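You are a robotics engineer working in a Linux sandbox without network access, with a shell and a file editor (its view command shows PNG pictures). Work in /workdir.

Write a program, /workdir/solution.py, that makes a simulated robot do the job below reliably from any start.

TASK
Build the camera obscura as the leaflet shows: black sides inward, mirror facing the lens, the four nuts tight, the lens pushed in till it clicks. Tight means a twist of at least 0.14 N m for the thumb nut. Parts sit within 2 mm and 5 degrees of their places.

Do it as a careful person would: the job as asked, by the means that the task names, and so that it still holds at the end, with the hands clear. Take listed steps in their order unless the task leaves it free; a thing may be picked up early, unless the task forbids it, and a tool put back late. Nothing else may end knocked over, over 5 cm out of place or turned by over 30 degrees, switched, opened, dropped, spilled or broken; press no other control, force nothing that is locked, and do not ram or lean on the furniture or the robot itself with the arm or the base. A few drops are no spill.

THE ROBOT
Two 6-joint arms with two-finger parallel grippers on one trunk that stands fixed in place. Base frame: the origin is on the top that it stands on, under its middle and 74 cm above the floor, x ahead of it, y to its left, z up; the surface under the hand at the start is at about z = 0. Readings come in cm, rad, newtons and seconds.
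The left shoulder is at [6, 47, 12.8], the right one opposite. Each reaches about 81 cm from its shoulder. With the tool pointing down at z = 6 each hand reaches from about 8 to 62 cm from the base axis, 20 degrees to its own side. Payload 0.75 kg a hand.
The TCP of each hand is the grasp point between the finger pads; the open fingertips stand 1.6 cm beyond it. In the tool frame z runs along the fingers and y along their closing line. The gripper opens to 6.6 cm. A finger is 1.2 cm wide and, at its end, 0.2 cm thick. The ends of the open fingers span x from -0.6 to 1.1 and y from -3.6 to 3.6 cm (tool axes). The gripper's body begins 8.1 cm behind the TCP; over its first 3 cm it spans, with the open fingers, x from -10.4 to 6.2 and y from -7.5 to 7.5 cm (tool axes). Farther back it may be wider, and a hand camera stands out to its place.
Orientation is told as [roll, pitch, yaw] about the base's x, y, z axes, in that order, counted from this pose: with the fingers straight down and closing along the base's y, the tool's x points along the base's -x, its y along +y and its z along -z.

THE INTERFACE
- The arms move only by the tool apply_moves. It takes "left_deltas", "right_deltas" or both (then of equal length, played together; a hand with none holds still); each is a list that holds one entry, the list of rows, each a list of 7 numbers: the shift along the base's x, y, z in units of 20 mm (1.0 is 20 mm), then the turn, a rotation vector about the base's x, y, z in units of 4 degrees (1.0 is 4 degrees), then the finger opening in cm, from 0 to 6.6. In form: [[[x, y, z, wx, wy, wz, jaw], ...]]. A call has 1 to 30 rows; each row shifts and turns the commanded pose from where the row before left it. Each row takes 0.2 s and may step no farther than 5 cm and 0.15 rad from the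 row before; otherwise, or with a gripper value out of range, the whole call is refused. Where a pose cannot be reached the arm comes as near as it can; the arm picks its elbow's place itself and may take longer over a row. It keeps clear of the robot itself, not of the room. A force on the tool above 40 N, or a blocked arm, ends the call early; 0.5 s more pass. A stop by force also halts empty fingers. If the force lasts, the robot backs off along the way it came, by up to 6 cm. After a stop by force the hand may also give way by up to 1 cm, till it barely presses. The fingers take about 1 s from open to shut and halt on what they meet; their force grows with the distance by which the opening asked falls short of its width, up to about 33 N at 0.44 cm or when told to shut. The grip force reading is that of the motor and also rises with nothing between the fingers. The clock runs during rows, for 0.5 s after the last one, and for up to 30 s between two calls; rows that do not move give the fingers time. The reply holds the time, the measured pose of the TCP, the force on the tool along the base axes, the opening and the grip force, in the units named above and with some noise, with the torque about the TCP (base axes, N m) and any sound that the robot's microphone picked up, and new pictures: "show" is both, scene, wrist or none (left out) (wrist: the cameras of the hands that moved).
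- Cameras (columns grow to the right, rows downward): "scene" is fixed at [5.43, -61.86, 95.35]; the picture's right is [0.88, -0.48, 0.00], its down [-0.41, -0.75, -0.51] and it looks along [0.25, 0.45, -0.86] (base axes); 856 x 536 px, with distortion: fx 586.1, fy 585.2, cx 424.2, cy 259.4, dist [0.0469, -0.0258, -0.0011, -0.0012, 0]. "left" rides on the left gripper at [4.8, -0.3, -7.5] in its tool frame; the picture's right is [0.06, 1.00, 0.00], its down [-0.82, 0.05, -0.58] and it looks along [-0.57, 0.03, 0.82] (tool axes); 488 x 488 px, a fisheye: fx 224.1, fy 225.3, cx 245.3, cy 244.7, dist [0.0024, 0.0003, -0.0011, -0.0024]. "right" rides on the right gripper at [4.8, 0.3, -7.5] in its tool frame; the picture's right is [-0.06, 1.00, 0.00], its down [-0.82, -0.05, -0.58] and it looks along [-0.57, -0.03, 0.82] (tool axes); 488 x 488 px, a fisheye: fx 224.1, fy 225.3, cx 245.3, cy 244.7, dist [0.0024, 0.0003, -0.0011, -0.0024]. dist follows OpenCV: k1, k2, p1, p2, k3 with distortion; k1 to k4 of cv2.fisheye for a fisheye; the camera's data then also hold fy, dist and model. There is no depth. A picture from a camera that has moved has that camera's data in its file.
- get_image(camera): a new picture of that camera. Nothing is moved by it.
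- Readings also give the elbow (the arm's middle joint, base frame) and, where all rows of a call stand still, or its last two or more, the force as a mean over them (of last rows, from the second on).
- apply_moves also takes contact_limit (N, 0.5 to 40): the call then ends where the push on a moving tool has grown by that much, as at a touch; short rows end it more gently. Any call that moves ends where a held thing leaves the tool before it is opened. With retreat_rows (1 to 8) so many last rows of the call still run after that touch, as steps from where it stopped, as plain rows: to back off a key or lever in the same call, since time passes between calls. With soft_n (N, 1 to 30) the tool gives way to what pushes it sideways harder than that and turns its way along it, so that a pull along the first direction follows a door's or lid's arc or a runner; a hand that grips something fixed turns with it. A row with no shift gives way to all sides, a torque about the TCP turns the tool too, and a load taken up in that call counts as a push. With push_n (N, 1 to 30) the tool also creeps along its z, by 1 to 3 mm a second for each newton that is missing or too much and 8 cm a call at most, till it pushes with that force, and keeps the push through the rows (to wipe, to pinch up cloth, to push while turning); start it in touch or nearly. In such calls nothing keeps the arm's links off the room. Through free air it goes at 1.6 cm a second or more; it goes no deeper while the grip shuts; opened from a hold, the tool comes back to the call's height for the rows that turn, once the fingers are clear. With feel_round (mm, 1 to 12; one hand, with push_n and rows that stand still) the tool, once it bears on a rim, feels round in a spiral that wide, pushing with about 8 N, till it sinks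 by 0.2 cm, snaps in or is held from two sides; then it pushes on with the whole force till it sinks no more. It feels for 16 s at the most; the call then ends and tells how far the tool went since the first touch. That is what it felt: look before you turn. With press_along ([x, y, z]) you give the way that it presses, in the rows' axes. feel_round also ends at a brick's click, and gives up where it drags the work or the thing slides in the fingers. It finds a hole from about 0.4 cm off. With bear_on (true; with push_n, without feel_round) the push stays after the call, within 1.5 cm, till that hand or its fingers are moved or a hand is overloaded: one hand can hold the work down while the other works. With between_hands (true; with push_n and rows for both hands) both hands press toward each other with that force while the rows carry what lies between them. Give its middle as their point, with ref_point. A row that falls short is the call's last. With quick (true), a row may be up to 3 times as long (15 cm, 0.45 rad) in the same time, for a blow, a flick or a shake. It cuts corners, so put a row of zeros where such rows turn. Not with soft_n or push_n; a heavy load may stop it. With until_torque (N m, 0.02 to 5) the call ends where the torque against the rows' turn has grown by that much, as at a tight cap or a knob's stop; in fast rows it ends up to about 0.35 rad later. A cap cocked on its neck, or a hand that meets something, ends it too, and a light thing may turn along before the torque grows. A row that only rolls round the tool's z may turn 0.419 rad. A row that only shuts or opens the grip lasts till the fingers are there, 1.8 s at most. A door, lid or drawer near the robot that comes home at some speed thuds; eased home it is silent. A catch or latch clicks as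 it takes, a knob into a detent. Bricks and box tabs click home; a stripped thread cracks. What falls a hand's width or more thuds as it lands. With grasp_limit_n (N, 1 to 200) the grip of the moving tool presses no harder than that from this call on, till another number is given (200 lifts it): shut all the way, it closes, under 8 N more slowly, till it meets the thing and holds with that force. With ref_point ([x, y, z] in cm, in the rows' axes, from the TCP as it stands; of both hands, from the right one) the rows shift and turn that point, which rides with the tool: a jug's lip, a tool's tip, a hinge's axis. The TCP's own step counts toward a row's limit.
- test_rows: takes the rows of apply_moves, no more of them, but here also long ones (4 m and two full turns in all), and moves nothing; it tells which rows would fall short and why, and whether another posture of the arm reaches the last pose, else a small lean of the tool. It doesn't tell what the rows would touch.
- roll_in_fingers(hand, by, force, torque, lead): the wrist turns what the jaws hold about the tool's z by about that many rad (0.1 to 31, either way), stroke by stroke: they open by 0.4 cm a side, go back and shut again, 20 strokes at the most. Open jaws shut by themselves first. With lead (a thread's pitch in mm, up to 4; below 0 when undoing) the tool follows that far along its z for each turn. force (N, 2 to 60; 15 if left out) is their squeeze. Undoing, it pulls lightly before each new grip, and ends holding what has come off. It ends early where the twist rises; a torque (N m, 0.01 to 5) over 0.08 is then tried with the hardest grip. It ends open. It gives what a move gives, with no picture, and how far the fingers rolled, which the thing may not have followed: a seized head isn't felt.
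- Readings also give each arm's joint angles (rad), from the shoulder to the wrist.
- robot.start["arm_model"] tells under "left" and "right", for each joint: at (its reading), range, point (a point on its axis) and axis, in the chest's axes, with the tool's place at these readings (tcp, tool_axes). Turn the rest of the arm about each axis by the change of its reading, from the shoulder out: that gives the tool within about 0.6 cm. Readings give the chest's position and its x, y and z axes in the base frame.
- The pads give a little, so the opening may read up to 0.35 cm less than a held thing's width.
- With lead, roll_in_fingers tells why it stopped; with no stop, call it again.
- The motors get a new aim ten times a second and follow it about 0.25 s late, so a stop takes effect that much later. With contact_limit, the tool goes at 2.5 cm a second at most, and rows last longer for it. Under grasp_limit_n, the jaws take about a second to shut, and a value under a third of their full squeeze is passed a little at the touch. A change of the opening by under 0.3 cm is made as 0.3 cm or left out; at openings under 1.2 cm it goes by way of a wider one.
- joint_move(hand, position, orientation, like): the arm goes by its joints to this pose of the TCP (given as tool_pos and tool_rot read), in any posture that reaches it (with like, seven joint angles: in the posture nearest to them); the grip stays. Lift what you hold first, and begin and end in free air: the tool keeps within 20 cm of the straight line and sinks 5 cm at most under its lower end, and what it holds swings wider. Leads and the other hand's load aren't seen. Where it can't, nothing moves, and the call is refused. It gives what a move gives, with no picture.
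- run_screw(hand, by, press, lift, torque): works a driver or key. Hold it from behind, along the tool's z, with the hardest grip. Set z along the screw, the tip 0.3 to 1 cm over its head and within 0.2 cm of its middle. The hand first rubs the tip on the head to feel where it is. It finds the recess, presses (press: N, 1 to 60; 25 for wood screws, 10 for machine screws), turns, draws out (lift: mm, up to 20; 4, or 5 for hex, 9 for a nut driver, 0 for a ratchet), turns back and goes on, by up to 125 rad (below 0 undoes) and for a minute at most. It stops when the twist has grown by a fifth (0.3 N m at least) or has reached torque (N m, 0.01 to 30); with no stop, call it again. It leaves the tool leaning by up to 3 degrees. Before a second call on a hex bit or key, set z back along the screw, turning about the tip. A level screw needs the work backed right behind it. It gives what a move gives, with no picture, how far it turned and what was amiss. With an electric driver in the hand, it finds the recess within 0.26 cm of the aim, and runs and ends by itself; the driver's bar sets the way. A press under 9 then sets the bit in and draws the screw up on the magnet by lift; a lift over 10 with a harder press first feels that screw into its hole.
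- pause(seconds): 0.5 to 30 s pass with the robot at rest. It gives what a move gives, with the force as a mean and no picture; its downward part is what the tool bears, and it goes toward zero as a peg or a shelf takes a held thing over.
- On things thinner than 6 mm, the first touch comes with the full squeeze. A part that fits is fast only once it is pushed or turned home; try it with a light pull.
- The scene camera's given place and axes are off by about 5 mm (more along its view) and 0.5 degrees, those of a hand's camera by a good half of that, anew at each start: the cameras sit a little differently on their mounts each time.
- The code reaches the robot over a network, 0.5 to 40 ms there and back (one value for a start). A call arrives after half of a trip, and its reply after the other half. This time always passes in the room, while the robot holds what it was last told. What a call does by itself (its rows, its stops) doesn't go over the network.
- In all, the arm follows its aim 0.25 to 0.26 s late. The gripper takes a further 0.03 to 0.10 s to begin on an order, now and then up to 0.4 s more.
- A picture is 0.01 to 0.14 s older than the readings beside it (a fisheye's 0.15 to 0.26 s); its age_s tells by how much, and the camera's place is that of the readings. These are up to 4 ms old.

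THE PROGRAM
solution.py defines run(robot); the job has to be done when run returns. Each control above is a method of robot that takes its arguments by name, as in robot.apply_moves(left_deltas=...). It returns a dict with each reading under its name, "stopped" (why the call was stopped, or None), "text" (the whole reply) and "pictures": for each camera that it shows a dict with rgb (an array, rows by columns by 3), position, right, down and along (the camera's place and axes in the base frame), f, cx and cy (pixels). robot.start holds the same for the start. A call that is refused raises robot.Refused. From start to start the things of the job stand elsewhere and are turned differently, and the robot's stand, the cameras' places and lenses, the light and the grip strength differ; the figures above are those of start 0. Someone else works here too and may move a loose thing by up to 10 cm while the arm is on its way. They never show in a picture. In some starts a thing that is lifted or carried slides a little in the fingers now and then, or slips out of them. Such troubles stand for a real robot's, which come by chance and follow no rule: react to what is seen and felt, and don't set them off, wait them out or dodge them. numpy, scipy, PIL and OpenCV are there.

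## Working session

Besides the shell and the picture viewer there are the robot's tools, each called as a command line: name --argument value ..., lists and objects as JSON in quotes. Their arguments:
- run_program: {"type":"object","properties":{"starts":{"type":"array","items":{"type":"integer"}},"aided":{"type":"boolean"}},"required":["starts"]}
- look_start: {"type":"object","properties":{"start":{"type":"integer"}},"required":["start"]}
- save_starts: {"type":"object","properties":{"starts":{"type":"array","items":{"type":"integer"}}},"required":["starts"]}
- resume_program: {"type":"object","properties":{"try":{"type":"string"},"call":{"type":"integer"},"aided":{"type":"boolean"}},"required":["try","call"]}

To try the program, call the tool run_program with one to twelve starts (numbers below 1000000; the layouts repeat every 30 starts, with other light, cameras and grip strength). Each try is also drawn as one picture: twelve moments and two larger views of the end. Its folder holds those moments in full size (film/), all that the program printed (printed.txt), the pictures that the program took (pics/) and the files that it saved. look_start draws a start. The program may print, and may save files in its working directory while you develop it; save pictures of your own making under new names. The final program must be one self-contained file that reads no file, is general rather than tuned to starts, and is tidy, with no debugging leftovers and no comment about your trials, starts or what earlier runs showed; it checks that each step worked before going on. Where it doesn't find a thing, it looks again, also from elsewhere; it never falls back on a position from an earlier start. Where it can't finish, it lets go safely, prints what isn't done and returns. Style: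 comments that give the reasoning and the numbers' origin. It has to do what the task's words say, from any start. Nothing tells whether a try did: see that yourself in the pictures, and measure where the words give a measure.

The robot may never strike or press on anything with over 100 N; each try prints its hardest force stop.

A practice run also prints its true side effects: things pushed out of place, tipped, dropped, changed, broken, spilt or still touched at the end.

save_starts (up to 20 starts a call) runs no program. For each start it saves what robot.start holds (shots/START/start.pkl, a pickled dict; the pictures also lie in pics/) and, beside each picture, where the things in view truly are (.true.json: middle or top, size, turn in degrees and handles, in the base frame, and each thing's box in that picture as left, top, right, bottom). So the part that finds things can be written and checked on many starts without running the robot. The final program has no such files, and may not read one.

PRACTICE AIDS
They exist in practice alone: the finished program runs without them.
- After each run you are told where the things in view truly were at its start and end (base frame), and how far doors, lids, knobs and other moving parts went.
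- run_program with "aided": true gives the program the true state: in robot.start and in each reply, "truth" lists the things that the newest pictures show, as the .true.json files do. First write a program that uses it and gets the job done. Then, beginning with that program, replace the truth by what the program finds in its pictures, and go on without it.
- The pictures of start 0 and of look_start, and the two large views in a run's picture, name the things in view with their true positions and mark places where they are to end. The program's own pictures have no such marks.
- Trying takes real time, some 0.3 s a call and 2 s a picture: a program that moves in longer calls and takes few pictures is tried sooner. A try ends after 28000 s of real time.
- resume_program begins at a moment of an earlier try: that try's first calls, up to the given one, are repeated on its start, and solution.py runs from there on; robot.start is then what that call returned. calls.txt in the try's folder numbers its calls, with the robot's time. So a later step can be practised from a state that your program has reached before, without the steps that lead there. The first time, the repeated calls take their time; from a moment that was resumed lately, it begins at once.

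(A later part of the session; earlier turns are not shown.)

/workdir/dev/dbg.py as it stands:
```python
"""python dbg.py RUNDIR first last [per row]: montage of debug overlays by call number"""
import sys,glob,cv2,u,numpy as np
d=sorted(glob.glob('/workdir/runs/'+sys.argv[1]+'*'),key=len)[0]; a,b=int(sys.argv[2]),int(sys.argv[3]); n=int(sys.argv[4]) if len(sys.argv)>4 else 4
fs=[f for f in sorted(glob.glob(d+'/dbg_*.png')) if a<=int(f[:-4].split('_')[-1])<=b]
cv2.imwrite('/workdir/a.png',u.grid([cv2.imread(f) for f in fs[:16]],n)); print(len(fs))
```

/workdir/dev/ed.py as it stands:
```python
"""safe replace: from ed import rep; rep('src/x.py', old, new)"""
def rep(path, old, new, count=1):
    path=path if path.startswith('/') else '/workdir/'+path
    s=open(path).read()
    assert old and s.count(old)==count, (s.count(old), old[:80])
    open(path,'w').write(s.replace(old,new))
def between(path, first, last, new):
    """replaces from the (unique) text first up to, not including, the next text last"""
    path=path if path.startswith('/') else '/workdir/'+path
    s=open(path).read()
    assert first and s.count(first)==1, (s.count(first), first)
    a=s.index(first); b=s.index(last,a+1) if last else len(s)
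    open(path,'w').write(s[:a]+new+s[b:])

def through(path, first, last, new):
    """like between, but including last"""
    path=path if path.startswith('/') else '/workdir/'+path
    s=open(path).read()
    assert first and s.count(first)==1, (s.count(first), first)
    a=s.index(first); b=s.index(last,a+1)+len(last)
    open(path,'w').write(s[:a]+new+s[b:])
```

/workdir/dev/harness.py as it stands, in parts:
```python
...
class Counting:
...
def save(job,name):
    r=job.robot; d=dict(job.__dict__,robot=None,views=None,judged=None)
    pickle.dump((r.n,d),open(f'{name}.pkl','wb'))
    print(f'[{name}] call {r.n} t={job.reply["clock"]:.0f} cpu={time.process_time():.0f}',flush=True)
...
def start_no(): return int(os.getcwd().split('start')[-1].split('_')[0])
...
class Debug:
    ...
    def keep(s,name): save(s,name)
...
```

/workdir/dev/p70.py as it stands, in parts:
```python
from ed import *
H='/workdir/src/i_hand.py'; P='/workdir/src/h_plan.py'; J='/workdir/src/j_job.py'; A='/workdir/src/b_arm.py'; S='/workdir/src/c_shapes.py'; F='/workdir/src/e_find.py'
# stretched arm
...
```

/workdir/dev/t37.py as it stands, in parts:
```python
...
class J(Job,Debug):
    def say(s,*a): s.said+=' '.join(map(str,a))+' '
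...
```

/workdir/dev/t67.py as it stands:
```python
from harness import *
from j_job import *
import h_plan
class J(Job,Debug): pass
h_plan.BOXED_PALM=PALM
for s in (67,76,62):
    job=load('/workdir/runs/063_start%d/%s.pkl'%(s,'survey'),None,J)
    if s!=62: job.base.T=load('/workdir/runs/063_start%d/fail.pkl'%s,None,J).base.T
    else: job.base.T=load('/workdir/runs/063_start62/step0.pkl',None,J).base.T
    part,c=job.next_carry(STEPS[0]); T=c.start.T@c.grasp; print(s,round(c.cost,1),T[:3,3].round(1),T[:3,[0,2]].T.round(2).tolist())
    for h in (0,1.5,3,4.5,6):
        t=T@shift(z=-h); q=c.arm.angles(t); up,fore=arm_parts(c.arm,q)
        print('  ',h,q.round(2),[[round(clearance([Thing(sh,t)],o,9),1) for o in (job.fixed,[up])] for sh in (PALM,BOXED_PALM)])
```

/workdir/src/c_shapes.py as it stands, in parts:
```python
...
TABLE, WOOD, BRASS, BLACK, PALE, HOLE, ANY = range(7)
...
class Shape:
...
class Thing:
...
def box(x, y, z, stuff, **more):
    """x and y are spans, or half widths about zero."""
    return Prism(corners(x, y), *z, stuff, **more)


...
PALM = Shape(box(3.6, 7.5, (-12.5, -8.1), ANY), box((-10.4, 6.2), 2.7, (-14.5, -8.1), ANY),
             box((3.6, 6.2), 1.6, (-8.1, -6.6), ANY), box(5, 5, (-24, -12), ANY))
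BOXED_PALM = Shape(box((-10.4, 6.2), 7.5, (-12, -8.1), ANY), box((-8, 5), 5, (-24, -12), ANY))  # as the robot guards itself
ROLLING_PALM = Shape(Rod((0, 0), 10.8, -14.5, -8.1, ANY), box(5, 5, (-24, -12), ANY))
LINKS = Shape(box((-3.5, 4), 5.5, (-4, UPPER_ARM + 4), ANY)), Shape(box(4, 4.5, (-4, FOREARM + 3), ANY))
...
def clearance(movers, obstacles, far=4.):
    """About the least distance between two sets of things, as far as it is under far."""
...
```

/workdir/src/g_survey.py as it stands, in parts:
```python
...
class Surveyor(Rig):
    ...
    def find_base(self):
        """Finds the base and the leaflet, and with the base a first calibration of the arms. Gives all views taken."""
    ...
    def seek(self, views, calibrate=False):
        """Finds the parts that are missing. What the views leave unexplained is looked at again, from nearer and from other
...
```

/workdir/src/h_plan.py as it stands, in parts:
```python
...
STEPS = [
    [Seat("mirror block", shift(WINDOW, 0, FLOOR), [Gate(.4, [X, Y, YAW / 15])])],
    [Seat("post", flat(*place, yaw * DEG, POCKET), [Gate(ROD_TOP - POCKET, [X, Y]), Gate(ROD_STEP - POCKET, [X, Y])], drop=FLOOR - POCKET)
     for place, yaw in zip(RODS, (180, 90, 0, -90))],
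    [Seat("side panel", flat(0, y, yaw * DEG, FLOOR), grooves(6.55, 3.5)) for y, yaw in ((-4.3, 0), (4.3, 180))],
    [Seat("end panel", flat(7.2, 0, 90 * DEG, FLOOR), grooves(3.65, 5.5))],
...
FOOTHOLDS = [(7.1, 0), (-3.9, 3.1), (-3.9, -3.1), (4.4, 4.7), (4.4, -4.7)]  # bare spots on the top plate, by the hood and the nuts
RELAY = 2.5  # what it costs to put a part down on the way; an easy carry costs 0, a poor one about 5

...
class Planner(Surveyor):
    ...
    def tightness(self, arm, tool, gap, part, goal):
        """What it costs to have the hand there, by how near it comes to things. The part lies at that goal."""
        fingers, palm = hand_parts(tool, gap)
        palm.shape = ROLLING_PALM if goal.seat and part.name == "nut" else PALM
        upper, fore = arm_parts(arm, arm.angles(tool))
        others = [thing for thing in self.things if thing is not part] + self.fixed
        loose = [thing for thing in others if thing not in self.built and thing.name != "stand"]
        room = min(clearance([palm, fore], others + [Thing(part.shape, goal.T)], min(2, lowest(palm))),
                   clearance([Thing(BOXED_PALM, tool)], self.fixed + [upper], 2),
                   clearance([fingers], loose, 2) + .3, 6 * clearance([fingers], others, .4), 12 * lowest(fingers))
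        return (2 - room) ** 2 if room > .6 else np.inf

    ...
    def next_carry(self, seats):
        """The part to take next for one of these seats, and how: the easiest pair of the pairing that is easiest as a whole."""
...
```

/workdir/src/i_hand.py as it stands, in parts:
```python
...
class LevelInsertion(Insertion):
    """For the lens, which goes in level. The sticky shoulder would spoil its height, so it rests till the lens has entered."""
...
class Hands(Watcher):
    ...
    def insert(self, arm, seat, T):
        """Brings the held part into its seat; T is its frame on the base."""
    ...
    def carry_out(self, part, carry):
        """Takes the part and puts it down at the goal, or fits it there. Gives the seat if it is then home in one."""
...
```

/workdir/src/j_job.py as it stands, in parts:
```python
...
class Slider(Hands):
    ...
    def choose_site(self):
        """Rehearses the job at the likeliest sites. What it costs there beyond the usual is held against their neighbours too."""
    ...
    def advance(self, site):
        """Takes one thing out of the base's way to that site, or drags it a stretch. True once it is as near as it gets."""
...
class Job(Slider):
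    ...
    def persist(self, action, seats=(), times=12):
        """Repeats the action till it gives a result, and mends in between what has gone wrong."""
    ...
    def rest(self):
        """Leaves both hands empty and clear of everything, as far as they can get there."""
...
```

View /workdir/a.png

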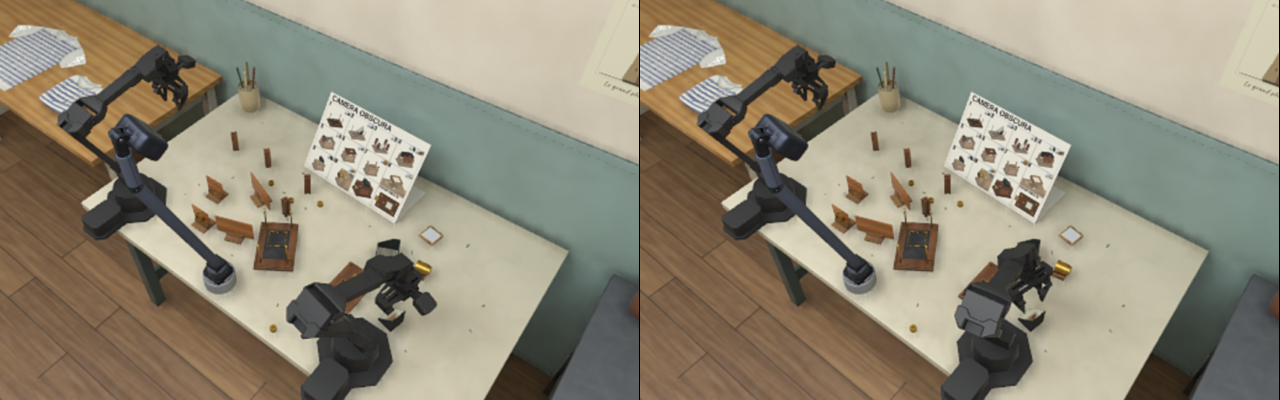

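```bash
cd /workdir/dev; pkill -f t37.py; python - <<'E'
from ed import *
rep('src/c_shapes.py',"BOXED_PALM = Shape(box((-10.4, 6.2), 7.5, (-12, -8.1), ANY), box((-8, 5), 5, (-24, -12), ANY))  # as the robot guards itself\n","")
rep('src/h_plan.py','''                   clearance([Thing(BOXED_PALM, tool)], self.fixed + [upper], 2),
''','''                   clearance([palm], [upper], 2), clearance([Thing(PALM, tool)], feet, 2 + GUARD) - GUARD,
''')
rep('src/h_plan.py','''        room = min(clearance([palm, fore], others''','''        feet = [thing for thing in self.fixed if thing.name == "foot"]
        room = min(clearance([palm, fore], others''')
rep('src/h_plan.py','RELAY = 2.5 ','GUARD = 2.2  # the robot itself keeps a hand about so far from an arm\'s foot\nRELAY = 2.5 ')
E
sed -i '/h_plan.BOXED/d; s/for sh in (PALM,BOXED_PALM)/for sh in (PALM,)/; s/(0,1.5,3,4.5,6)/(0,3)/; s/print(s,round/print(s,bool(c.goal.seat),round/' t67.py; OPENBLAS_NUM_THREADS=1 python t67.py; (OPENBLAS_NUM_THREADS=1 python t37.py > /tmp/t37.log 2>&1 &) ; cat > stub_lens.py <<'E'
import os; os.environ['OPENBLAS_NUM_THREADS']='1'
import sys; sys.path.insert(0,'/workdir/dev')
from harness import *
from j_job import *
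import i_hand
class J(Job,Debug):
    def build(self):
        self.seek(self.find_base(), calibrate=True)
        self.built = [self.base]
        site = self.choose_site()
        self.persist(lambda: self.advance(site), times=24)
        for k in (0,1,4,5,9):
            step=STEPS[k]
            while seats := [seat for seat in step if seat in self.open_seats]:
                self.open_seats.remove(self.persist(lambda: self.carry_out(*self.next_carry(seats)), seats))
            self.keep("step%d" % k)
push,shove=LevelInsertion.push,LevelInsertion.shove
@quiet
def run(robot):
    n=start_no(); state=[]
    def p(s,point,way,forces): return push(s,point,way,forces if s.arm.jaw or n==83 else [4])
    def sh(s,way):
        if n==67 and not state: state.append(1); return
        shove(s,way)
    LevelInsertion.push,LevelInsertion.shove=p,sh
    job=J(Counting(robot))
    try:
        job.build(); say('BUILT',job.reply['clock'])
    except (Stuck,Trouble,robot.Refused) as reason:
        print(traceback.format_exc()); save(job,'fail'); say('STOPPED',reason,len(job.open_seats),job.reply['clock'])
    job.rest()
E
cp stub_lens.py ../solution.py; sleep 330; cat /tmp/t37.log | cut -c1-150 | tail -32
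```

```text
67 False 4.7 [ 21.9 -49.6   1.9] [[-0.95, 0.19, 0.26], [-0.25, 0.05, -0.97]]
   0 [-0.17 -0.17  2.58 -0.    1.    0.05] [[np.float64(4.3), np.float64(6.7)]]
   3 [-0.17 -0.24  2.51 -0.    1.14  0.05] [[np.float64(5.1), np.float64(6.6)]]
76 False 4.2 [ 20.2 -39.2   3.3] [[-0.09, 0.7, -0.71], [0.09, -0.7, -0.71]]
   0 [ 1.07  0.08  2.46 -0.47  1.3   2.66] [[np.float64(4.5), np.float64(5.2)]]
   3 [ 1.11  0.06  2.38 -0.42  1.41  2.64] [[np.float64(5.0), np.float64(5.4)]]
62 False 5.5 [ 21.  -41.7   3. ] [[-0.42, 0.57, 0.71], [-0.42, 0.57, -0.71]]
   0 [-0.25  0.08  2.5   0.53  1.22  0.31] [[np.float64(3.6), np.float64(5.6)]]
   3 [-0.31  0.05  2.43  0.48  1.33  0.33] [[np.float64(4.4), np.float64(5.8)]]
26 (37 -4 -82) 37s (no crock)
   site (20 -3 -162) far 39 rough 17 exact 38
   site (21 -5 168) far 34 rough 20 exact 35
   site (23 2 -22) far 44 rough 20 exact 36 hold 3
   site (21 1 -122) far 50 rough 20 exact 38 hold 3
   site (20 -2 -2) far 37 rough 20 exact 43 hold 3
   site (19 -1 138) far 47 rough 21 exact 30
     clear nut mi:r1/15/75 po:l0/0/77 po:l1/0/61 po:r1/0/78 po:l3/30/52 si:l0/0/59 si:l0/15/58 en:l0/0/70 le:l3/45/53 to:r0/0/64 nu:l1/0/80 nu:l1/0/65
27 (29 -8 -108) 42s 
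   site (20 -5 -158) far 24 rough 17 exact 42
   site (21 -3 2) far 34 rough 18 exact 43 hold 3
   site (17 -3 -118) far 26 rough 18 exact 38
   site (19 -2 152) far 38 rough 19 exact 37
   site (19 -7 32) far 33 rough 20 exact 41 hold 3
   site (22 -7 -128) far 12 rough 20 exact 45 LE:l4/45/77
   site (19 -4 -38) far 32 rough 20 exact 46 LE:l6/33/110
   site (23 -7 172) far 19 rough 21 exact 39 hold 3
   site (24 -9 -8) far 20 rough 22 exact 46 LE:r4/33/100
   site (17 -3 62) far 50 rough 23 exact 40 hold 3
     clear nut mi:r0/0/68 po:l0/0/74 po:l2/15/50 po:l2/30/77 po:l3/30/45 si:l0/0/58 si:l1/15/49 en:l0/0/64 le:l2/30/51 to:r0/0/62 nu:l1/0/77 nu:r1/0/7
28 (42 1 81) 11s (no crock)
   site (26 2 161) far 65 rough 27 exact 43
   site (25 7 131) far 57 rough 28 exact 46 hold 3
     clear post clear nut clear nut mi:r2/15/49 po:l0/0/77 po:l0/0/55 po:l0/15/58 po:l4/45/60 si:l0/0/63 si:l1/15/54 en:l0/0/67 le:l3/45/68 to:r0/15/5
29 (34 -10 -102) 31s (no crock)
   site (19 -3 -172) far 44 rough 21 exact 41
   site (21 -3 8) far 44 rough 22 exact 42 hold 3
   site (30 1 -122) far 17 rough 23 exact 41
   site (24 -7 168) far 32 rough 24 exact 43 hold 3
   site (20 -6 -142) far 40 rough 25 exact 47 hold 3
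   site (19 -1 148) far 62 rough 26 exact 39
     clear hood mi:r* mi:r0/0/65 po:l0/0/77 po:l1/15/56 po:l1/15/66 po:l2/30/51 si:l0/0/61 si:l1/15/54 en:l0/0/67 le:l2/30/52 to:r0/0/60 nu:r1/0/64 nu
```

```bash
cd /workdir; python - <<'E'
import re
t=open('/tmp/t37.log').read()
for blk in re.split(r'\n(?=\d+ \()',t):
    ex=[float(x) for x in re.findall(r'exact (\S+)',blk)]
    print(blk.split()[0],min(ex) if ex else None,'H0' if 'hold 0' in blk.split('\n')[-1] else '',end=' | ')
print('Traceback' in t)
E
```

```text
0 25.0  | 1 28.0  | 2 26.0  | 3 29.0  | 4 24.0  | 5 29.0  | 6 32.0  | 7 32.0  | 8 26.0  | 9 37.0  | 10 33.0  | 11 28.0  | 12 27.0  | 13 29.0  | 14 inf  | 15 41.0  | 16 35.0  | 17 32.0  | 18 27.0  | 19 33.0  | 20 31.0  | 21 24.0  | 22 30.0  | 23 26.0  | 24 21.0  | 25 31.0  | 26 30.0  | 27 37.0  | 28 43.0  | 29 39.0  | False
```

run_program --starts '[83,66,67]' --aided true

```text
start 83: the program ran to its end; ended at 628 s after 277 calls; force stops 0; side effects: none; picture: runs/064_start83/film.png
truly, at the start (base frame, cm): camera base middle [24.9, -12.8, 5.5], turned -177.0 degrees; mirror block middle [24.6, -49.6, 3.1], turned -82.0 degrees; grooved post middle [58.4, 23.5, 4.0], turned -153.0 degrees; grooved post middle [40.8, -10.9, 4.0], turned -116.0 degrees; grooved post middle [49.8, 8.8, 4.0], turned 146.0 degrees; grooved post middle [65.5, 18.9, 4.0], turned -84.0 degrees; side panel middle [25.9, 12.7, 4.6], turned -56.0 degrees; side panel middle [42.0, 10.6, 4.6], turned -69.0 degrees; end panel middle [30.1, 26.3, 4.6], turned -97.0 degrees; lens board middle [12.7, 23.0, 4.6], turned -59.0 degrees; top plate middle [35.1, -33.3, 1.4], turned 42.0 degrees; frosted screen middle [4.4, -28.8, 0.7], turned -172.0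 degrees; viewing hood middle [54.3, -47.1, 2.8], turned -152.0 degrees; thumb nut middle [42.6, 25.6, 0.6], turned 131.0 degrees; thumb nut middle [39.5, -16.2, 0.6], turned 96.0 degrees; thumb nut middle [46.9, -8.5, 0.6], turned 163.0 degrees
truly, at the end (base frame, cm): camera base middle [19.6, 1.8, 5.5], turned 158.0 degrees; mirror block middle [17.8, 2.5, 4.9], turned 158.0 degrees; grooved post middle [14.6, 8.5, 5.4], turned -112.0 degrees; grooved post middle [24.7, -4.9, 5.4], turned 68.0 degrees; grooved post middle [27.9, 3.0, 5.4], turned 157.0 degrees; grooved post middle [24.1, 39.1, 4.0], turned -133.0 degrees; side panel middle [25.9, 12.7, 4.6], turned -56.0 degrees; side panel middle [42.0, 10.6, 4.6], turned -69.0 degrees; end panel middle [30.1, 26.3, 4.6], turned -97.0 degrees; lens board middle [12.7, 23.0, 4.6], turned -59.0 degrees; top plate middle [35.1, -33.3, 1.4], turned 42.0 degrees; frosted screen middle [4.4, -28.8, 0.7], turned -172.0 degrees; viewing hood middle [54.3, -47.1, 2.8], turned -152.0 degrees; thumb nut middle [42.6, 25.6, 0.6], turned 131.0 degrees; thumb nut middle [39.5, -16.2, 0.6], turned 96.0 degrees; thumb nut middle [46.9, -8.5, 0.6], turned 163.0 degrees
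E no clear way for the left arm #269
TROUBLE no clear way for the left arm #269
TROUBLE no clear way for the left arm #269
TROUBLE no clear way for the left arm #269
STOPPED too many setbacks 13 588.6

start 66: the program ran to its end; ended at 1010 s after 497 calls; force stops 0; side effects: obscura lens is still touched; picture: runs/064_start66/film.png
truly, at the start (base frame, cm): camera base middle [21.1, 21.5, 5.5], turned 61.0 degrees; mirror block middle [25.4, -22.6, 3.1], turned -98.0 degrees; grooved post middle [37.7, 28.0, 4.0], turned -172.0 degrees; grooved post middle [43.0, 64.2, 4.0], turned -109.0 degrees; grooved post middle [39.7, 22.1, 4.0], turned -142.0 degrees; grooved post middle [30.7, 46.4, 4.0], turned 35.0 degrees; side panel middle [24.2, 42.5, 4.6], turned -98.0 degrees; side panel middle [35.5, 38.1, 4.6], turned -88.0 degrees; end panel middle [41.0, 51.7, 4.6], turned -68.0 degrees; lens board middle [27.5, 54.3, 4.6], turned -82.0 degrees; top plate middle [23.5, -5.3, 1.4], turned 91.0 degrees; frosted screen middle [41.3, -25.3, 0.7], turned -27.0 degrees; viewing hood middle [51.1, -11.7, 2.8], turned 92.0 degrees; thumb nut middle [50.3, 37.5, 0.6], turned 34.0 degrees; thumb nut middle [41.9, 12.0, 0.6], turned -132.0 degrees; thumb nut middle [50.0, 20.3, 0.6], turned 33.0 degrees
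truly, at the end (base frame, cm): camera base middle [17.0, 15.5, 5.5], turned 91.0 degrees; mirror block middle [17.0, 17.5, 4.9], turned 91.0 degrees; grooved post middle [21.4, 8.4, 5.4], turned 89.0 degrees; grooved post middle [12.6, 22.6, 5.4], turned -89.0 degrees; grooved post middle [21.2, 22.7, 5.4], turned -179.0 degrees; grooved post middle [12.8, 8.3, 5.4], turned 2.0 degrees; side panel middle [24.2, 42.5, 4.6], turned -98.0 degrees; side panel middle [35.5, 38.1, 4.6], turned -88.0 degrees; end panel middle [41.0, 51.7, 4.6], turned -68.0 degrees; lens board middle [17.1, 7.8, 5.6], turned 1.0 degrees; top plate middle [17.0, 15.6, 10.8], turned 91.0 degrees; frosted screen middle [41.3, -25.3, 0.7], turned -27.0 degrees; viewing hood middle [51.1, -11.7, 2.8], turned 92.0 degrees; thumb nut middle [50.3, 37.5, 0.6], turned 34.0 degrees; thumb nut middle [41.9, 12.0, 0.6], turned -132.0 degrees; thumb nut middle [50.0, 20.3, 0.6], turned 33.0 degrees
ight move is out of reach #487
TROUBLE a straight move is out of reach #489
TROUBLE a straight move is out of reach #491
TROUBLE a straight move is out of reach #493
STOPPED too many setbacks 10 999.0

start 67: the program ran to its end; ended at 1349 s after 630 calls; force stops 0; side effects: none; picture: runs/064_start67/film.png
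truly, at the start (base frame, cm): camera base middle [29.7, -13.6, 5.5], turned -16.0 degrees; mirror block middle [20.9, -49.6, 3.1], turned -101.0 degrees; grooved post middle [46.4, 2.0, 4.0], turned 130.0 degrees; grooved post middle [33.6, 1.2, 4.0], turned 165.0 degrees; grooved post middle [47.1, 38.0, 4.0], turned 45.0 degrees; grooved post middle [47.9, 22.2, 4.0], turned -39.0 degrees; side panel middle [15.9, 8.4, 4.6], turned -70.0 degrees; side panel middle [33.4, 12.8, 4.6], turned -111.0 degrees; end panel middle [25.0, 26.4, 4.6], turned -88.0 degrees; lens board middle [12.2, 20.6, 4.6], turned -90.0 degrees; top plate middle [22.2, -33.3, 1.4], turned 179.0 degrees; frosted screen middle [55.8, -43.3, 0.7], turned -101.0 degrees; viewing hood middle [39.8, -36.1, 2.8], turned 116.0 degrees; thumb nut middle [10.9, -6.9, 0.6], turned 87.0 degrees; thumb nut middle [39.1, 3.8, 0.6], turned -91.0 degrees; thumb nut middle [41.3, 14.9, 0.6], turned -145.0 degrees
truly, at the end (base frame, cm): camera base middle [19.9, -5.4, 5.5], turned 37.0 degrees; mirror block middle [21.4, -4.2, 4.9], turned 37.0 degrees; grooved post middle [16.6, -13.1, 5.4], turned 35.0 degrees; grooved post middle [28.2, -4.6, 5.4], turned 127.0 degrees; grooved post middle [23.0, 2.4, 5.4], turned -143.0 degrees; grooved post middle [11.5, -6.2, 5.4], turned -52.0 degrees; side panel middle [15.9, 8.4, 4.6], turned -70.0 degrees; side panel middle [33.4, 12.8, 4.6], turned -111.0 degrees; end panel middle [25.0, 26.4, 4.6], turned -88.0 degrees; lens board middle [13.7, -9.9, 5.6], turned -53.0 degrees; top plate middle [19.8, -5.4, 10.8], turned 37.0 degrees; frosted screen middle [55.8, -43.3, 0.7], turned -101.0 degrees; viewing hood middle [39.8, -36.1, 2.8], turned 116.0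 degrees; thumb nut middle [-2.7, -24.1, 0.6], turned 87.0 degrees; thumb nut middle [39.1, 3.8, 0.6], turned -91.0 degrees; thumb nut middle [41.3, 14.9, 0.6], turned -145.0 degrees
 r [ 24. -26.   2.] #578
lens r 30 False  0.81 seen 0.73/0.73 p4 0.72 -9 shove p8 -0.93 -1 h 1.67 #621
TROUBLE the lens is lost #621
LOST lens [ 12. -11.   6.] #623
STOPPED too many setbacks 10 1343.0
```

```bash
cd /workdir; echo == 83; tail -42 runs/064_start83/log.txt | grep -v "bare\|hover" | cut -c1-170 | head -24; echo == 66; sed -n '/take lens [lr]/,$p' runs/064_start66/log.txt | grep -v "bare\|hover" | cut -c1-230 | head -40; echo == 67;  sed -n '/take lens [lr]/,$p' runs/064_start67/log.txt | grep -v "bare\|hover\|load\|build" | cut -c1-230 | head -70
```

```text
== 83
   grooves [402.  30. -30. 350.]
  take post left cost 7.9 lean 60 relay
   248 post 0.44 0.45 0.50 0.50 mm [-1.1  0.3  1.9] deg [ -0.1  -0.  179.9]
   grooves [  4.   4. -66. -65.]
  take post left cost 7.9 lean 60 relay
   251 post 0.68 mm [-0.9  0.2 -0.4] deg [ 0.  -0.  -1.8]
   grooves [   9. -110. -105.    9.]
   258 post 0.76 mm [-0.5 -0.   0.4] deg [ 0.  0. -2.]
   grooves [  15. -158. -152.   15.]
   267 post 0.83 mm [-0.2  0.2 -0. ] deg [0.  0.  0.3]
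   grooves [  21. -219. -212.   21.]
   267 at grasp off mm [1.  0.5 2.1] deg [ 0.1 -0.   0.2] Fz 0.0 gap 4.05
   268 shut off mm [-0.   0.6 -1. ] deg [ 0.1  0.2 -0. ] Fz 0.2 gap 2.12
TROUBLE no clear way for the left arm #269
TROUBLE no clear way for the left arm #269
TROUBLE no clear way for the left arm #269
TROUBLE no clear way for the left arm #269
TROUBLE no clear way for the left arm #269
TROUBLE no clear way for the left arm #269
TROUBLE no clear way for the left arm #269
TROUBLE no clear way for the left arm #269
TROUBLE no clear way for the left arm #269
TROUBLE no clear way for the left arm #269
TROUBLE no clear way for the left arm #269
== 66
  take lens right cost 4.5 lean 30 
   330 lens 0.69 mm [-1.  -0.9  0.1] deg [-0.   0.   0.2]
   332 lens 0.77 mm [0.1 0.2 1. ] deg [ 0. -0. -0.]
   337 lens 0.82 mm [-0.1 -0.1  0. ] deg [ 0.  -0.   0.2]
   337 at grasp off mm [-0.7 -0.4 -0.5] deg [-0.2  0.3 -0.1] Fz -0.8 gap 5.38
   338 shut off mm [-1.2 -0.  -0.6] deg [-0.1  0.4 -0.2] Fz -0.4 gap 3.58
   343 build 0.52 mm [-0.5 -0.4  0.1] deg [ 0.  0. -0.]
   343 load 0.16 mm [-0.  -0.  -1.2] deg [-1.5  0.1  0. ]
   345 build 0.50 0.50 mm [-0.1  0.   0.1] deg [0. 0. 0.]
   345 build 0.50 mm [ 0.9 -0.3  0.8] deg [0. 0. 0.]
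   345 load 0.08 mm [ 0.   0.  -0.4] deg [-1.5  0.1 -0. ]
   350   gate 1.2 feel h 0.71 off mm [-0.  -1.1  1.7] deg [-1.4 -0.3 -0.5] Fz -2.8 gap 3.58
   351 build 0.48 0.48 mm [-0. -0.  0.] deg [0. 0. 0.]
   351 build 0.48 mm [ 0.  -0.5  1.8] deg [-0.   0.1  0.6]
   351 load 1.67 mm [-0.  -0.3 -9.7] deg [10.5 -0.4 -0. ]
lens r 34 False  0.71 seen 0.71/0.71 h 0.71 #351
   353 build 0.46 0.47 mm [-0.  0. -0.] deg [0. 0. 0.]
   353 build 0.46 mm [-0.3  0.1 -1.1] deg [0.  0.  0.1]
   353 load 0.90 mm [-0.4 -6.3  4.9] deg [-1.5  0.1 -0. ]
   355 build 0.52 mm [0.2 0.3 0.2] deg [ 0.   0.  -0.1]
   355 load 1.49 mm [ -0.2  -3.  -10.3] deg [ 6.  -0.4 -0. ]
   359 build 0.36 0.53 mm [-1.   3.4 -0.1] deg [-0. -0.  1.]
   359 build 0.53 mm [ 0.6  4.1 -0. ] deg [-0.  -0.   0.4]
   359 load 1.15 mm [-0.4 -4.  -9.7] deg [ 1.5 -0.1 -0. ]
   362 build 0.43 0.49 mm [-0.2  5.4 -0.1] deg [-0.   0.   0.4]
   362 build 0.49 mm [0.2 6.  0. ] deg [-0.   0.  -0.3]
   362 load 1.70 mm [  0.7   8.2 -11.3] deg [ 4.5 -0.4 -0. ]
   365   gate 1.2 feel h 0.29 off mm [-0.  -1.6  6.3] deg [-0.8 -1.  -0.5] Fz 0.6 gap 3.58
lens r 18 False  0.29 h 0.29 #365
   367 build 0.28 0.49 mm [-0.1 12.  -0. ] deg [-0.  -0.   0.2]
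   367 build 0.49 mm [ 1.4 13.3 -0.1] deg [-0.1 -0.   1.2]
   367 load 0.77 mm [-0.6 -5.3 -3.3] deg [-4.5  0.5  0. ]
   371 build 0.33 0.56 mm [-0.4 10.  -0.1] deg [-0.   0.   0.3]
   371 build 0.56 mm [1.6 9.1 0.1] deg [-0.   0.   1.1]
   371 load 1.48 mm [ 0.6  8.9 -2.9] deg [ 9.  -0.6 -0. ]
   375 build 0.38 0.56 mm [-0.2  5.3 -0.1] deg [-0.   0.   0.1]
   375 build 0.56 mm [1.3 6.1 0. ] deg [-0.  -0.   0.3]
   375 load 0.49 mm [ 0.4  3.5 -0.1] deg [-3.   0.3  0. ]
   379 build 0.54 mm [ 0.2 -0.2 -0. ] deg [-0.  0.  0.]
   379 load 0.41 mm [-0.2 -2.4 -1.9] deg [-3.   0.2  0. ]
== 67
  take lens right cost 5.2 lean 30 
   384 lens 0.72 mm [-1.  -0.2  0.3] deg [-0.  -0.  -0.2]
   386 lens 0.84 mm [-0.   0.2  0.7] deg [0.  0.  0.1]
   388 lens 0.70 mm [-0.1  0.1  0.3] deg [0.  0.  0.2]
   388 at grasp off mm [-0.1 -0.9 -0.4] deg [ 0.1 -0.1  0.1] Fz -2.5 gap 5.4
   389 shut off mm [ 0.3 -1.2  0. ] deg [ 0.1 -0.4 -0.1] Fz 0.4 gap 3.58
   399   gate 1.2 feel h 0.81 off mm [-0.   0.1  2.1] deg [ 0.3  0.2 -0.1] Fz -0.8 gap 3.58
   408 hold off mm [-0.8  1.2 -1.5] deg [-0.6  0.  -0.1] Fz 20.4 gap 0.0
push 4 h 0.82 [-0.   -0.82 -0.4   0.56 -0.17 -0.18] [-4.99 -1.65 -6.19] [-1.46 -9.46 21.04] [([19.9, -5.4, 5.5], 37.0, 0), ([13.8, -10.1, 5.7], -52.0, 89)]
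lens r 33 False  0.81 seen 0.80/0.80 p4 0.82 -5 h 0.91 #415
TROUBLE the lens is lost #415
LOST lens [ 12. -12.   6.] #417
   420 lens 0.19 0.12 0.16 mm [1.6 0.3 0.1] deg [-0.3  0.3  0.8]
seek 0 3 missing [] []
  take lens right cost 8.4 lean 45 relay
   425 lens 0.43 mm [ 0.8 -2.2 -0. ] deg [0.  0.  1.1]
   425 lens 0.43 0.43 mm [ 0.1 -0.  -0.1] deg [0.  0.  0.8]
   427 lens 0.43 mm [ 0.1 -0.1  0.3] deg [ 0.   0.  -0.3]
   427 lens 0.41 0.42 mm [-0.1 -0.   0.1] deg [ 0.   0.  -2.3]
   430 lens 0.49 mm [-0.6 -0.1  0.2] deg [0. 0. 1.]
   430 at grasp off mm [-0.2  1.3  0.4] deg [ 0.6 -0.3 -0.2] Fz -1.5 gap 5.38
   431 shut off mm [-0.5  1.3  0.5] deg [ 0.5 -0.2 -0.1] Fz 0.4 gap 3.6
relay lens r [ 24. -26.   2.] #440
  take lens right cost 3.3 lean 45 
   442 lens 0.80 mm [1.2 1.3 0.1] deg [ 0.  -0.   0.5]
   444 lens 0.77 mm [-0.1 -0.2 -0. ] deg [ 0.  -0.  -0.2]
   451 lens 0.72 mm [-0.1  0.3  0.3] deg [-0.  -0.   0.3]
   451 at grasp off mm [0.2 1.  0.4] deg [ 0.2 -0.1  0.1] Fz -2.7 gap 5.38
   452 shut off mm [0.3 1.3 0.6] deg [ 0.2 -0.2  0.2] Fz 0.1 gap 3.58
   461   gate 1.2 feel h 0.77 off mm [-0.   0.6  1.1] deg [ 0.   0.5 -0.5] Fz 0.3 gap 3.58
   470 hold off mm [-1.7  0.6  0.6] deg [-0.8  0.1  0.3] Fz 16.5 gap 0.0
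push 4 h 0.48 [-0.   -0.03 -0.69  0.51  1.14 -0.58] [-3.87 -4.61 -3.98] [ 3.05 -2.88 16.31] [([19.9, -5.4, 5.5], 37.0, 0), ([13.7, -10.0, 5.6], -53.0, 90)]
   477 found 0.37 mm [ 1.2  0.7 -0.7] deg [-0.   0.   0.3]
push 8 h -0.83 [-0.    0.12  4.38 -0.45 -0.67  0.38] [-2.69 -1.21  0.31] [ 2.46 -4.47 15.42] [([19.9, -5.4, 5.5], 37.0, 0), ([13.7, -10.0, 5.6], -53.0, 91)]
push 12 h -1.89 [-0.   -2.23  6.77 -0.15 -1.06 -0.08] [-2.89 -4.08  1.22] [ 1.54 -4.02 15.41] [([19.9, -5.4, 5.5], 37.0, 0), ([13.7, -10.0, 5.6], -53.0, 91)]
lens r 51 False  0.77 seen 0.66/0.66 p4 0.48 -4 shove p8 -0.83 -3 p12 -1.89 -3 h 1.49 #488
TROUBLE the lens is lost #488
LOST lens [ 13. -11.   6.] #490
   493 lens 0.09 0.09 0.09 mm [-2.1 -1.5  0.1] deg [ 0.5 -0.6 -0.4]
seek 0 3 missing [] []
  take lens right cost 9.0 lean 45 relay
   498 lens 0.44 mm [ 0.7 -1.5  0.2] deg [-0.   0.  -0.6]
   498 lens 0.46 0.45 mm [-0.  0.  0.] deg [-0.   0.  -0.6]
   500 lens 0.44 mm [-0.3 -0.1  0.4] deg [0.  0.  0.7]
   500 lens 0.46 0.46 mm [-0.1 -0.   0.2] deg [-0.   0.  -1.2]
   502 lens 0.47 mm [-0.2 -0.2  0.6] deg [-0.  0. -1.]
   502 at grasp off mm [ 0.3 -0.7  0.2] deg [ 0.1 -0.1 -0.2] Fz -2.0 gap 5.35
   503 shut off mm [ 0.2 -0.6  0.3] deg [ 0.1 -0.1 -0.2] Fz 0.0 gap 3.62
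relay lens r [ 24. -26.   2.] #511
  take lens right cost 3.8 lean 45 
   512 lens 0.73 mm [  0.8 -13.1   0.3] deg [-0.  -0.   0.8]
  take lens right cost 3.8 lean 45 
   513 lens 0.76 mm [-0.6 -0.4 -0. ] deg [ 0. -0. -0.]
   516 lens 0.64 mm [-0.1  0.4  0.5] deg [ 0.  -0.  -0.1]
   519 lens 0.57 mm [ 0.1 -0.3  0.3] deg [ 0. -0. -0.]
   519 at grasp off mm [ 0.7 -0.1 -1.2] deg [0.2 0.1 0.4] Fz -0.5 gap 5.42
   520 shut off mm [ 0.8  0.9 -1. ] deg [0.5 0.  0.5] Fz 1.4 gap 3.6
   528   gate 1.2 feel h 0.73 off mm [-0.   0.4  1.9] deg [-0.1  0.1 -0.2] Fz 0.0 gap 3.6
   537 hold off mm [ 0.5 -0.4 -1. ] deg [-0.1 -0.2 -0. ] Fz 19.7 gap 0.0
push 4 h 0.67 [-0.   -0.37 -0.26  0.07  0.45 -0.27] [-4.61 -4.42 -4.09] [ 4.1   1.08 20.59] [([19.9, -5.4, 5.5], 37.0, 0), ([13.8, -10.0, 5.6], -53.0, 90)]
   544 found 0.46 mm [-0.2 -0.  -0.8] deg [-0.  -0.  -0.2]
push 8 h -0.92 [-0.   -2.25  1.96  0.   -0.3  -0.69] [-1.91 -3.69 -0.59] [ 4.34  0.91 21.09] [([19.9, -5.4, 5.5], 37.0, 0), ([13.7, -10.0, 5.6], -53.0, 90)]
lens r 46 False  0.73 seen 0.76/0.76 p4 0.67 -5 shove p8 -0.92 -2 h 1.75 #554
TROUBLE the lens is lost #554
LOST lens [ 13. -11.   6.] #556
   559 lens 0.12 0.17 0.07 mm [-3.5 -1.5  0.8] deg [ 0.2 -0.2  0.1]
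seek 0 3 missing [] []
  take lens right cost 9.4 lean 45 relay
   564 lens 0.40 mm [ 1.1 -2.3 -0. ] deg [0. 0. 1.]
   564 lens 0.40 0.41 mm [-0.  0.  0.] deg [0. 0. 1.]
```

```bash
cd /workdir; grep -A14 "^14 (" /tmp/t37.log | cut -c1-220; grep -h "grooves" runs/064_start*/log.txt | tr -s ' ' | cut -d'[' -f2 | tr '\n' '|' | cut -c1-1800
```

```text
14 (33 10 -81) 20s (no crock)
   site (24 5 -101) far 17 rough 45 exact inf en:l2/15/54
   site (19 4 -41) far 35 rough 46 exact inf en:l1/15/53
   site (28 6 59) far 28 rough 46 exact inf en:l0/0/73
   site (23 3 99) far 43 rough 47 exact inf en:l0/0/82
   site (28 13 -81) far 9 rough 48 exact inf en:l0/0/61
   site (24 10 -21) far 20 rough 48 exact inf en:l0/0/63
   site (20 5 39) far 47 rough 48 exact inf en:l0/0/76
   site (31 12 -141) far 14 rough 48 exact inf en:l0/0/71
   site (16 5 -91) far 39 rough 49 exact inf en:l1/0/50
   site (19 4 139) far 50 rough 49 exact inf en:l0/0/84
     NONE
15 (38 -11 -85) 11s (no crock)
   site (25 1 -5) far 60 rough 26 exact 41
     clear nut mi:r2/30/65 po:l0/0/72 po:r1/15/65 po:l1/15/65 po:l1/15/60 si:l0/0/63 si:l2/30/53 en:l2/15/54 le:l0/0/55 to:r0/15/63 nu:l1/0/75 nu:r1/0/52 nu:r1/0/68 nu:r* nu:l1/0/53 sc:r2/15/63 ho:r0/15/62 LE:r6/30/66 ho
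 24. 1. -15. 9.]| 45. -27. -60. 13.]| 69. -72. -126. 16.]| 81. -159. -237. 2.]| 93. -177. -268. -4.]| 33. 14. -16. 2.]| 58. 23. -29. 7.]|112. 53. -49. 11.]|186. 98. -71. 17.]|211. 109. -78. 26.]| 16. 1. -33. -17.]| 38. 5. -73. -44.]| 63. 7. -143. -92.]| 84. 8. -249. -179.]| 89. -1. -282. -196.]| 23. 7. -12. 2.]| 51. 19. -29. 5.]| 90. 37. -50. 6.]|119. 51. -57. 12.]| 12. -3. -22. -6.]| 27. 1. -44. -13.]| 50. 3. -77. -24.]| 73. 5. -93. -19.]| 23. 9. -61. -48.]| 44. -40. -121. -40.]| 62. -97. -193. -36.]| 85. -179. -293. -33.]| 98. -227. -357. -36.]| 42. 27. -10. 4.]| 82. 54. -17. 7.]|139. 97. -29. 11.]|220. 161. -44. 15.]|273. 203. -46. 26.]| 7. 78. 68. -3.]| 97. 71. -17. 12.]|116. 71. -33. 14.]|139. 65. -61. 16.]|161. 74. -71. 17.]| 17. 2. -14. 2.]| 35. -14. -47. 5.]| 57. -50. -103. 7.]| 75. -122. -196. 2.]| 91. -122. -230. -16.]| 104. -130. -275. -45.]| 112. -147. -360. -108.]| 125. -148. -381. -117.]| 10. -0. -15. -7.]| 18. -6. -32. -8.]| 42. -2. -51. -7.]| 84. 9. -79. -8.]|101. 14. -90. -6.]|77. 6. -5. 67.]|150. 10. -10. 130.]|241. 16. -17. 211.]|347. 25. -26. 302.]|402. 30. -30. 350.]| 4. 4. -66. -65.]| 9. -110. -105. 9.]| 15. -158. -152. 15.]| 21. -219. -212. 21.]|
```

```bash
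cd /workdir; sed -n '/take lens [lr]/,$p' runs/063_start83/log.txt | grep "^lens\|take\|load" | cut -c1-200 | grep -A1 "^lens\|take" | grep -v "^--" | head -36; grep -h "^push \(26\|34\)" runs/063_start83/log.txt | sed 's/{.*//' | cut -c1-160 | head -14
```

```text
  take lens right cost 3.0 lean 60 
   966 load 0.09 mm [ 0.1 -0.  -0.5] deg [-0.5 -1.4  0. ]
lens r 69 False  0.75 seen 0.75/0.75 p6 0.24 -9 p10 0.24 -15 p14 0.22 -18 p18 0.20 -21 p22 0.13 -22 p26 0.11 -23 p30 0.05 -25 p34 -0.01 -29 h 0.00 #993
   995 load 0.40 mm [ 1.1 -0.4 -1.8] deg [-2.1 -5.6 -0. ]
lens r 74 False  0.57 seen 0.57/0.57 p6 0.23 -8 p10 0.23 -14 p14 0.23 -22 p18 0.21 -24 p22 0.20 -22 p26 0.13 -22 p30 0.09 -24 p34 0.04 -25 h 0.06 #1022
   1024 load 0.24 mm [ 1.4 -0.7  0.3] deg [-0.6 -1.4 -0. ]
lens r 76 False  0.81 seen 0.89/0.89 p6 0.31 -7 p10 0.30 -15 p14 0.30 -19 p18 0.29 -20 p22 0.25 -23 p26 0.21 -26 p30 0.15 -24 p34 0.10 -26 h 0.15 #1050
   1052 load 0.00 mm [0. 0. 0.] deg [0. 0. 0.]
lens r 76 False  0.64 seen 0.69/0.69 p6 0.38 -6 p10 0.37 -12 p14 0.38 -15 p18 0.37 -24 p22 0.33 -20 p26 0.31 -24 p30 0.31 -23 p34 0.26 -24 h 0.32 #1078
   1080 load 0.08 mm [-0.7  0.4  0. ] deg [-0.  0. -0.]
lens r 76 False  0.40 seen 0.36/0.36 p6 0.27 -13 p10 0.26 -13 p14 0.25 -16 p18 0.24 -17 p22 0.22 -18 p26 0.19 -26 p30 0.15 -23 p34 0.14 -28 h 0.17 #1105
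   1107 load 0.17 mm [ 1.3 -0.7  0.8] deg [-0.  0.  0.]
lens r 78 False  0.70 seen 0.96/0.96 p6 0.42 -5 p10 -0.57 -5 p14 -0.63 -17 p18 -0.64 -23 p22 -0.71 -25 p26 -0.73 -26 p30 -0.76 -25 p34 -0.80 -28 h -0.74 #1134
   1136 load 0.11 mm [-0.6  0.4  0.8] deg [0. 0. 0.]
lens r 78 False  0.64 seen 0.62/0.62 p6 -0.28 -2 p10 -0.81 -12 h -0.77 #1159
   1161 load 0.22 mm [ 0.1 -0.1 -1.4] deg [-1.6 -2.5 -0. ]
lens r 78 False  0.46 seen -0.08/-0.08 h -0.08 #1166
   1168 load 0.92 mm [ 4.3 -3.5  3. ] deg [ 5.6  7.  -0. ]
  take lens right cost 2.9 lean 45 
   1192 load 0.09 mm [ 0.1 -0.  -0.5] deg [-0.6 -1.4  0. ]
lens r 50 False  0.61 seen 0.59/0.59 p6 0.16 -9 p10 0.15 -14 p14 0.11 -19 p18 0.09 -20 p22 0.05 -23 p26 -0.09 -26 p30 -0.20 -28 p34 -0.28 -30 h -0.11 #1221
   1223 load 0.31 mm [ 2.1 -1.   0.3] deg [-0.6 -1.4 -0. ]
lens r 53 False  0.62 seen 0.60/0.60 p6 0.15 -8 p10 0.13 -16 p14 0.12 -19 p18 0.11 -20 p22 0.11 -25 p26 0.03 -26 p30 -0.07 -26 p34 -0.14 -26 h -0.12 #1249
   1251 load 0.28 mm [ 1.5 -0.7 -0.8] deg [-1.3 -2.7 -0. ]
lens r 56 False  0.84 seen 0.87/0.87 p6 0.20 -4 p10 0.15 -13 p14 0.07 -15 p18 0.01 -21 p22 -0.03 -25 p26 -0.02 -25 p30 -0.04 -25 p34 -0.07 -26 h -0.01 #1279
   1281 load 0.15 mm [ 1.3 -0.7  0. ] deg [-0.  0.  0.]
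lens r 53 False  0.85 seen 0.81/0.81 p6 0.09 -4 p10 -0.03 -10 p14 -0.10 -15 p18 -0.19 -18 p22 -0.94 -17 h -0.70 #1305
   1307 load 0.89 mm [ 1.7 -0.9  0.5] deg [ 5.5 10.7  0. ]
lens r 29 False  0.80 h 0.80 #1317
   1319 load 0.23 mm [ 0.7 -0.3  1.7] deg [ 0.6  1.4 -0. ]
lens r 29 False  0.73 seen 0.66/0.66 p6 0.37 -7 p10 0.34 -11 p14 0.27 -15 p18 0.06 -18 p22 -0.22 -20 p26 -0.37 -22 p30 -0.68 -26 p34 -0.56 1 h -0.45 #1347
   1349 load 0.00 mm [-0.  0.  0.] deg [-0.  0.  0.]
lens r 27 False  0.63 seen 0.58/0.58 p6 -0.13 -5 p10 -0.16 -13 p14 -0.21 -16 p18 -0.25 -21 p22 -0.26 -22 p26 -0.35 -24 p30 -0.42 -27 p34 -0.59 -30 h -0.41 #1377
   1379 load 0.30 mm [-0.8  0.4  1.9] deg [1.2 2.8 0. ]
lens r 17 False  1.76 h 1.76 #1393
   1395 load 0.36 mm [ 1.  -0.3  1.9] deg [1.2 4.3 0. ]
push 26 h 0.11 [ 0.    5.58  5.07  1.13 -2.39 -0.76] dq [87.96 20.18  4.33  2.96 20.75  5.21] [21.7, -6.9, 0.9] [-0.05, -0.35, -0.21] [-0.7, -1.6, 27.1] 
push 34 h -0.01 [ 0.    5.66  6.83  1.09 -2.98 -0.97] dq [113.14  20.65   5.32   2.4   20.26   6.85] [28.2, -7.1, 1.0] [-0.14, -0.46, -0.21] [-0.1, -2.5, 27.6] 
push 26 h 0.13 [ 0.    8.76  1.52  1.17 -2.2  -0.83] dq [87.73 23.35 -2.9  -5.14 17.51  9.61] [21.0, -6.6, 0.7] [-0.06, -0.4, -0.31] [-0.9, -4.6, 26.8] 
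push 34 h 0.04 [ 0.    8.99  2.66  1.33 -2.62 -0.98] dq [112.82  23.28   0.22  -4.67  17.66   6.68] [22.2, -11.5, 2.7] [-0.06, -0.38, -0.26] [-1.0, -4.4, 26.0] 
push 26 h 0.21 [-0.    6.31  3.67  0.93 -2.63 -0.72] dq [87.96 19.2   0.78 -5.28 13.95  8.6 ] [26.8, -2.5, 2.5] [-0.05, -0.12, 0.0] [-0.6, -6.4, 26.0] 
push 34 h 0.10 [ 0.    7.82  4.44  1.24 -3.06 -0.68] dq [112.52  18.79   2.16  -2.04  13.27   6.1 ] [24.2, -8.9, 0.2] [-0.07, -0.32, -0.23] [-1.1, -5.2, 26.0] 
push 26 h 0.31 [ 0.    6.88  2.73  0.55 -1.91 -0.61] dq [87.04 21.83  1.24 -2.46 17.56  9.41] [22.4, -9.8, 1.9] [-0.18, -0.32, -0.14] [-0.7, -6.0, 29.9] 
push 34 h 0.26 [ 0.    7.93  3.6   0.67 -2.4  -0.42] dq [110.45  20.44   5.53   0.5   15.44   8.81] [21.4, -10.8, -0.4] [-0.11, -0.41, -0.22] [-1.5, -3.4, 29.8]
push 26 h 0.19 [ 0.    6.99  3.87  0.22 -2.18 -0.53] dq [ 85.24  23.55   3.56 -10.04  18.02  10.79] [25.3, -7.0, 1.5] [-0.1, -0.37, -0.22] [-1.3, -0.3, 29.9] 
push 34 h 0.14 [ 0.    7.26  4.74  0.28 -2.49 -0.63] dq [109.6   23.97   5.49 -10.11  19.43  10.49] [27.2, -8.2, 2.8] [-0.11, -0.42, -0.21] [-0.8, -1.0, 29.0] 
push 26 h -0.73 [ 0.    5.42 -1.18  1.18  1.6   0.69] dq [ 85.27  15.21   5.02 -20.16  14.02   8.47] [27.8, -1.4, 2.0] [0.03, -0.26, 0.02] [-0.6, -1.2, 16.4] 
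push 34 h -0.80 [ 0.    6.02 -0.85  1.3   1.49  0.87] dq [108.36  16.22   8.1  -16.03  17.95   6.84] [27.9, -6.6, 2.5] [-0.11, -0.44, -0.19] [-0.5, -1.9, 17.9] 
push 26 h -0.09 [ 0.    5.12  0.18  1.68 -1.07 -0.58] dq [86.11 20.83  5.23 26.16 27.35  7.36] [24.8, -8.3, 1.5] [-0.11, -0.53, 0.01] [-0.2, -7.6, 28.8] 
push 34 h -0.28 [ 0.    5.95  1.59  2.14 -1.84 -0.86] dq [114.2   18.37   9.32  34.54  22.89   4.09] [28.0, -10.6, 1.4] [-0.13, -0.44, 0.14] [0.1, -6.3, 29.7] 
```

```bash
cd /workdir; python dev/dbg.py 064_start66 345 351 4; sed -n '/take lens [lr]/,$p' runs/064_start66/log.txt | grep "^lens\|^push\|TROUBLE\|LOST\|Pushing\|hold\|take" | cut -c1-200 | head -40
```

```text
12
  take lens right cost 4.5 lean 30 
lens r 34 False  0.71 seen 0.71/0.71 h 0.71 #351
lens r 18 False  0.29 h 0.29 #365
lens r 18 False  0.59 h 0.59 #384
lens r 40 False  0.86 seen 2.34/2.34 h 2.34 #401
lens r 63 False  0.46 seen 2.56/2.56 h 2.56 #418
lens r 87 False  0.76 seen 2.99/2.99 h 2.99 #436
lens r 106 False  0.76 seen 3.22/3.22 h 3.22 #453
lens r 123 False  0.53 seen 2.58/2.58 h 2.58 #465
TROUBLE the lens does not go into its seat #467
TROUBLE a straight move is out of reach #472
TROUBLE a straight move is out of reach #475
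TROUBLE a straight move is out of reach #477
TROUBLE a straight move is out of reach #479
TROUBLE a straight move is out of reach #481
TROUBLE a straight move is out of reach #483
TROUBLE a straight move is out of reach #485
TROUBLE a straight move is out of reach #487
TROUBLE a straight move is out of reach #489
TROUBLE a straight move is out of reach #491
TROUBLE a straight move is out of reach #493
```

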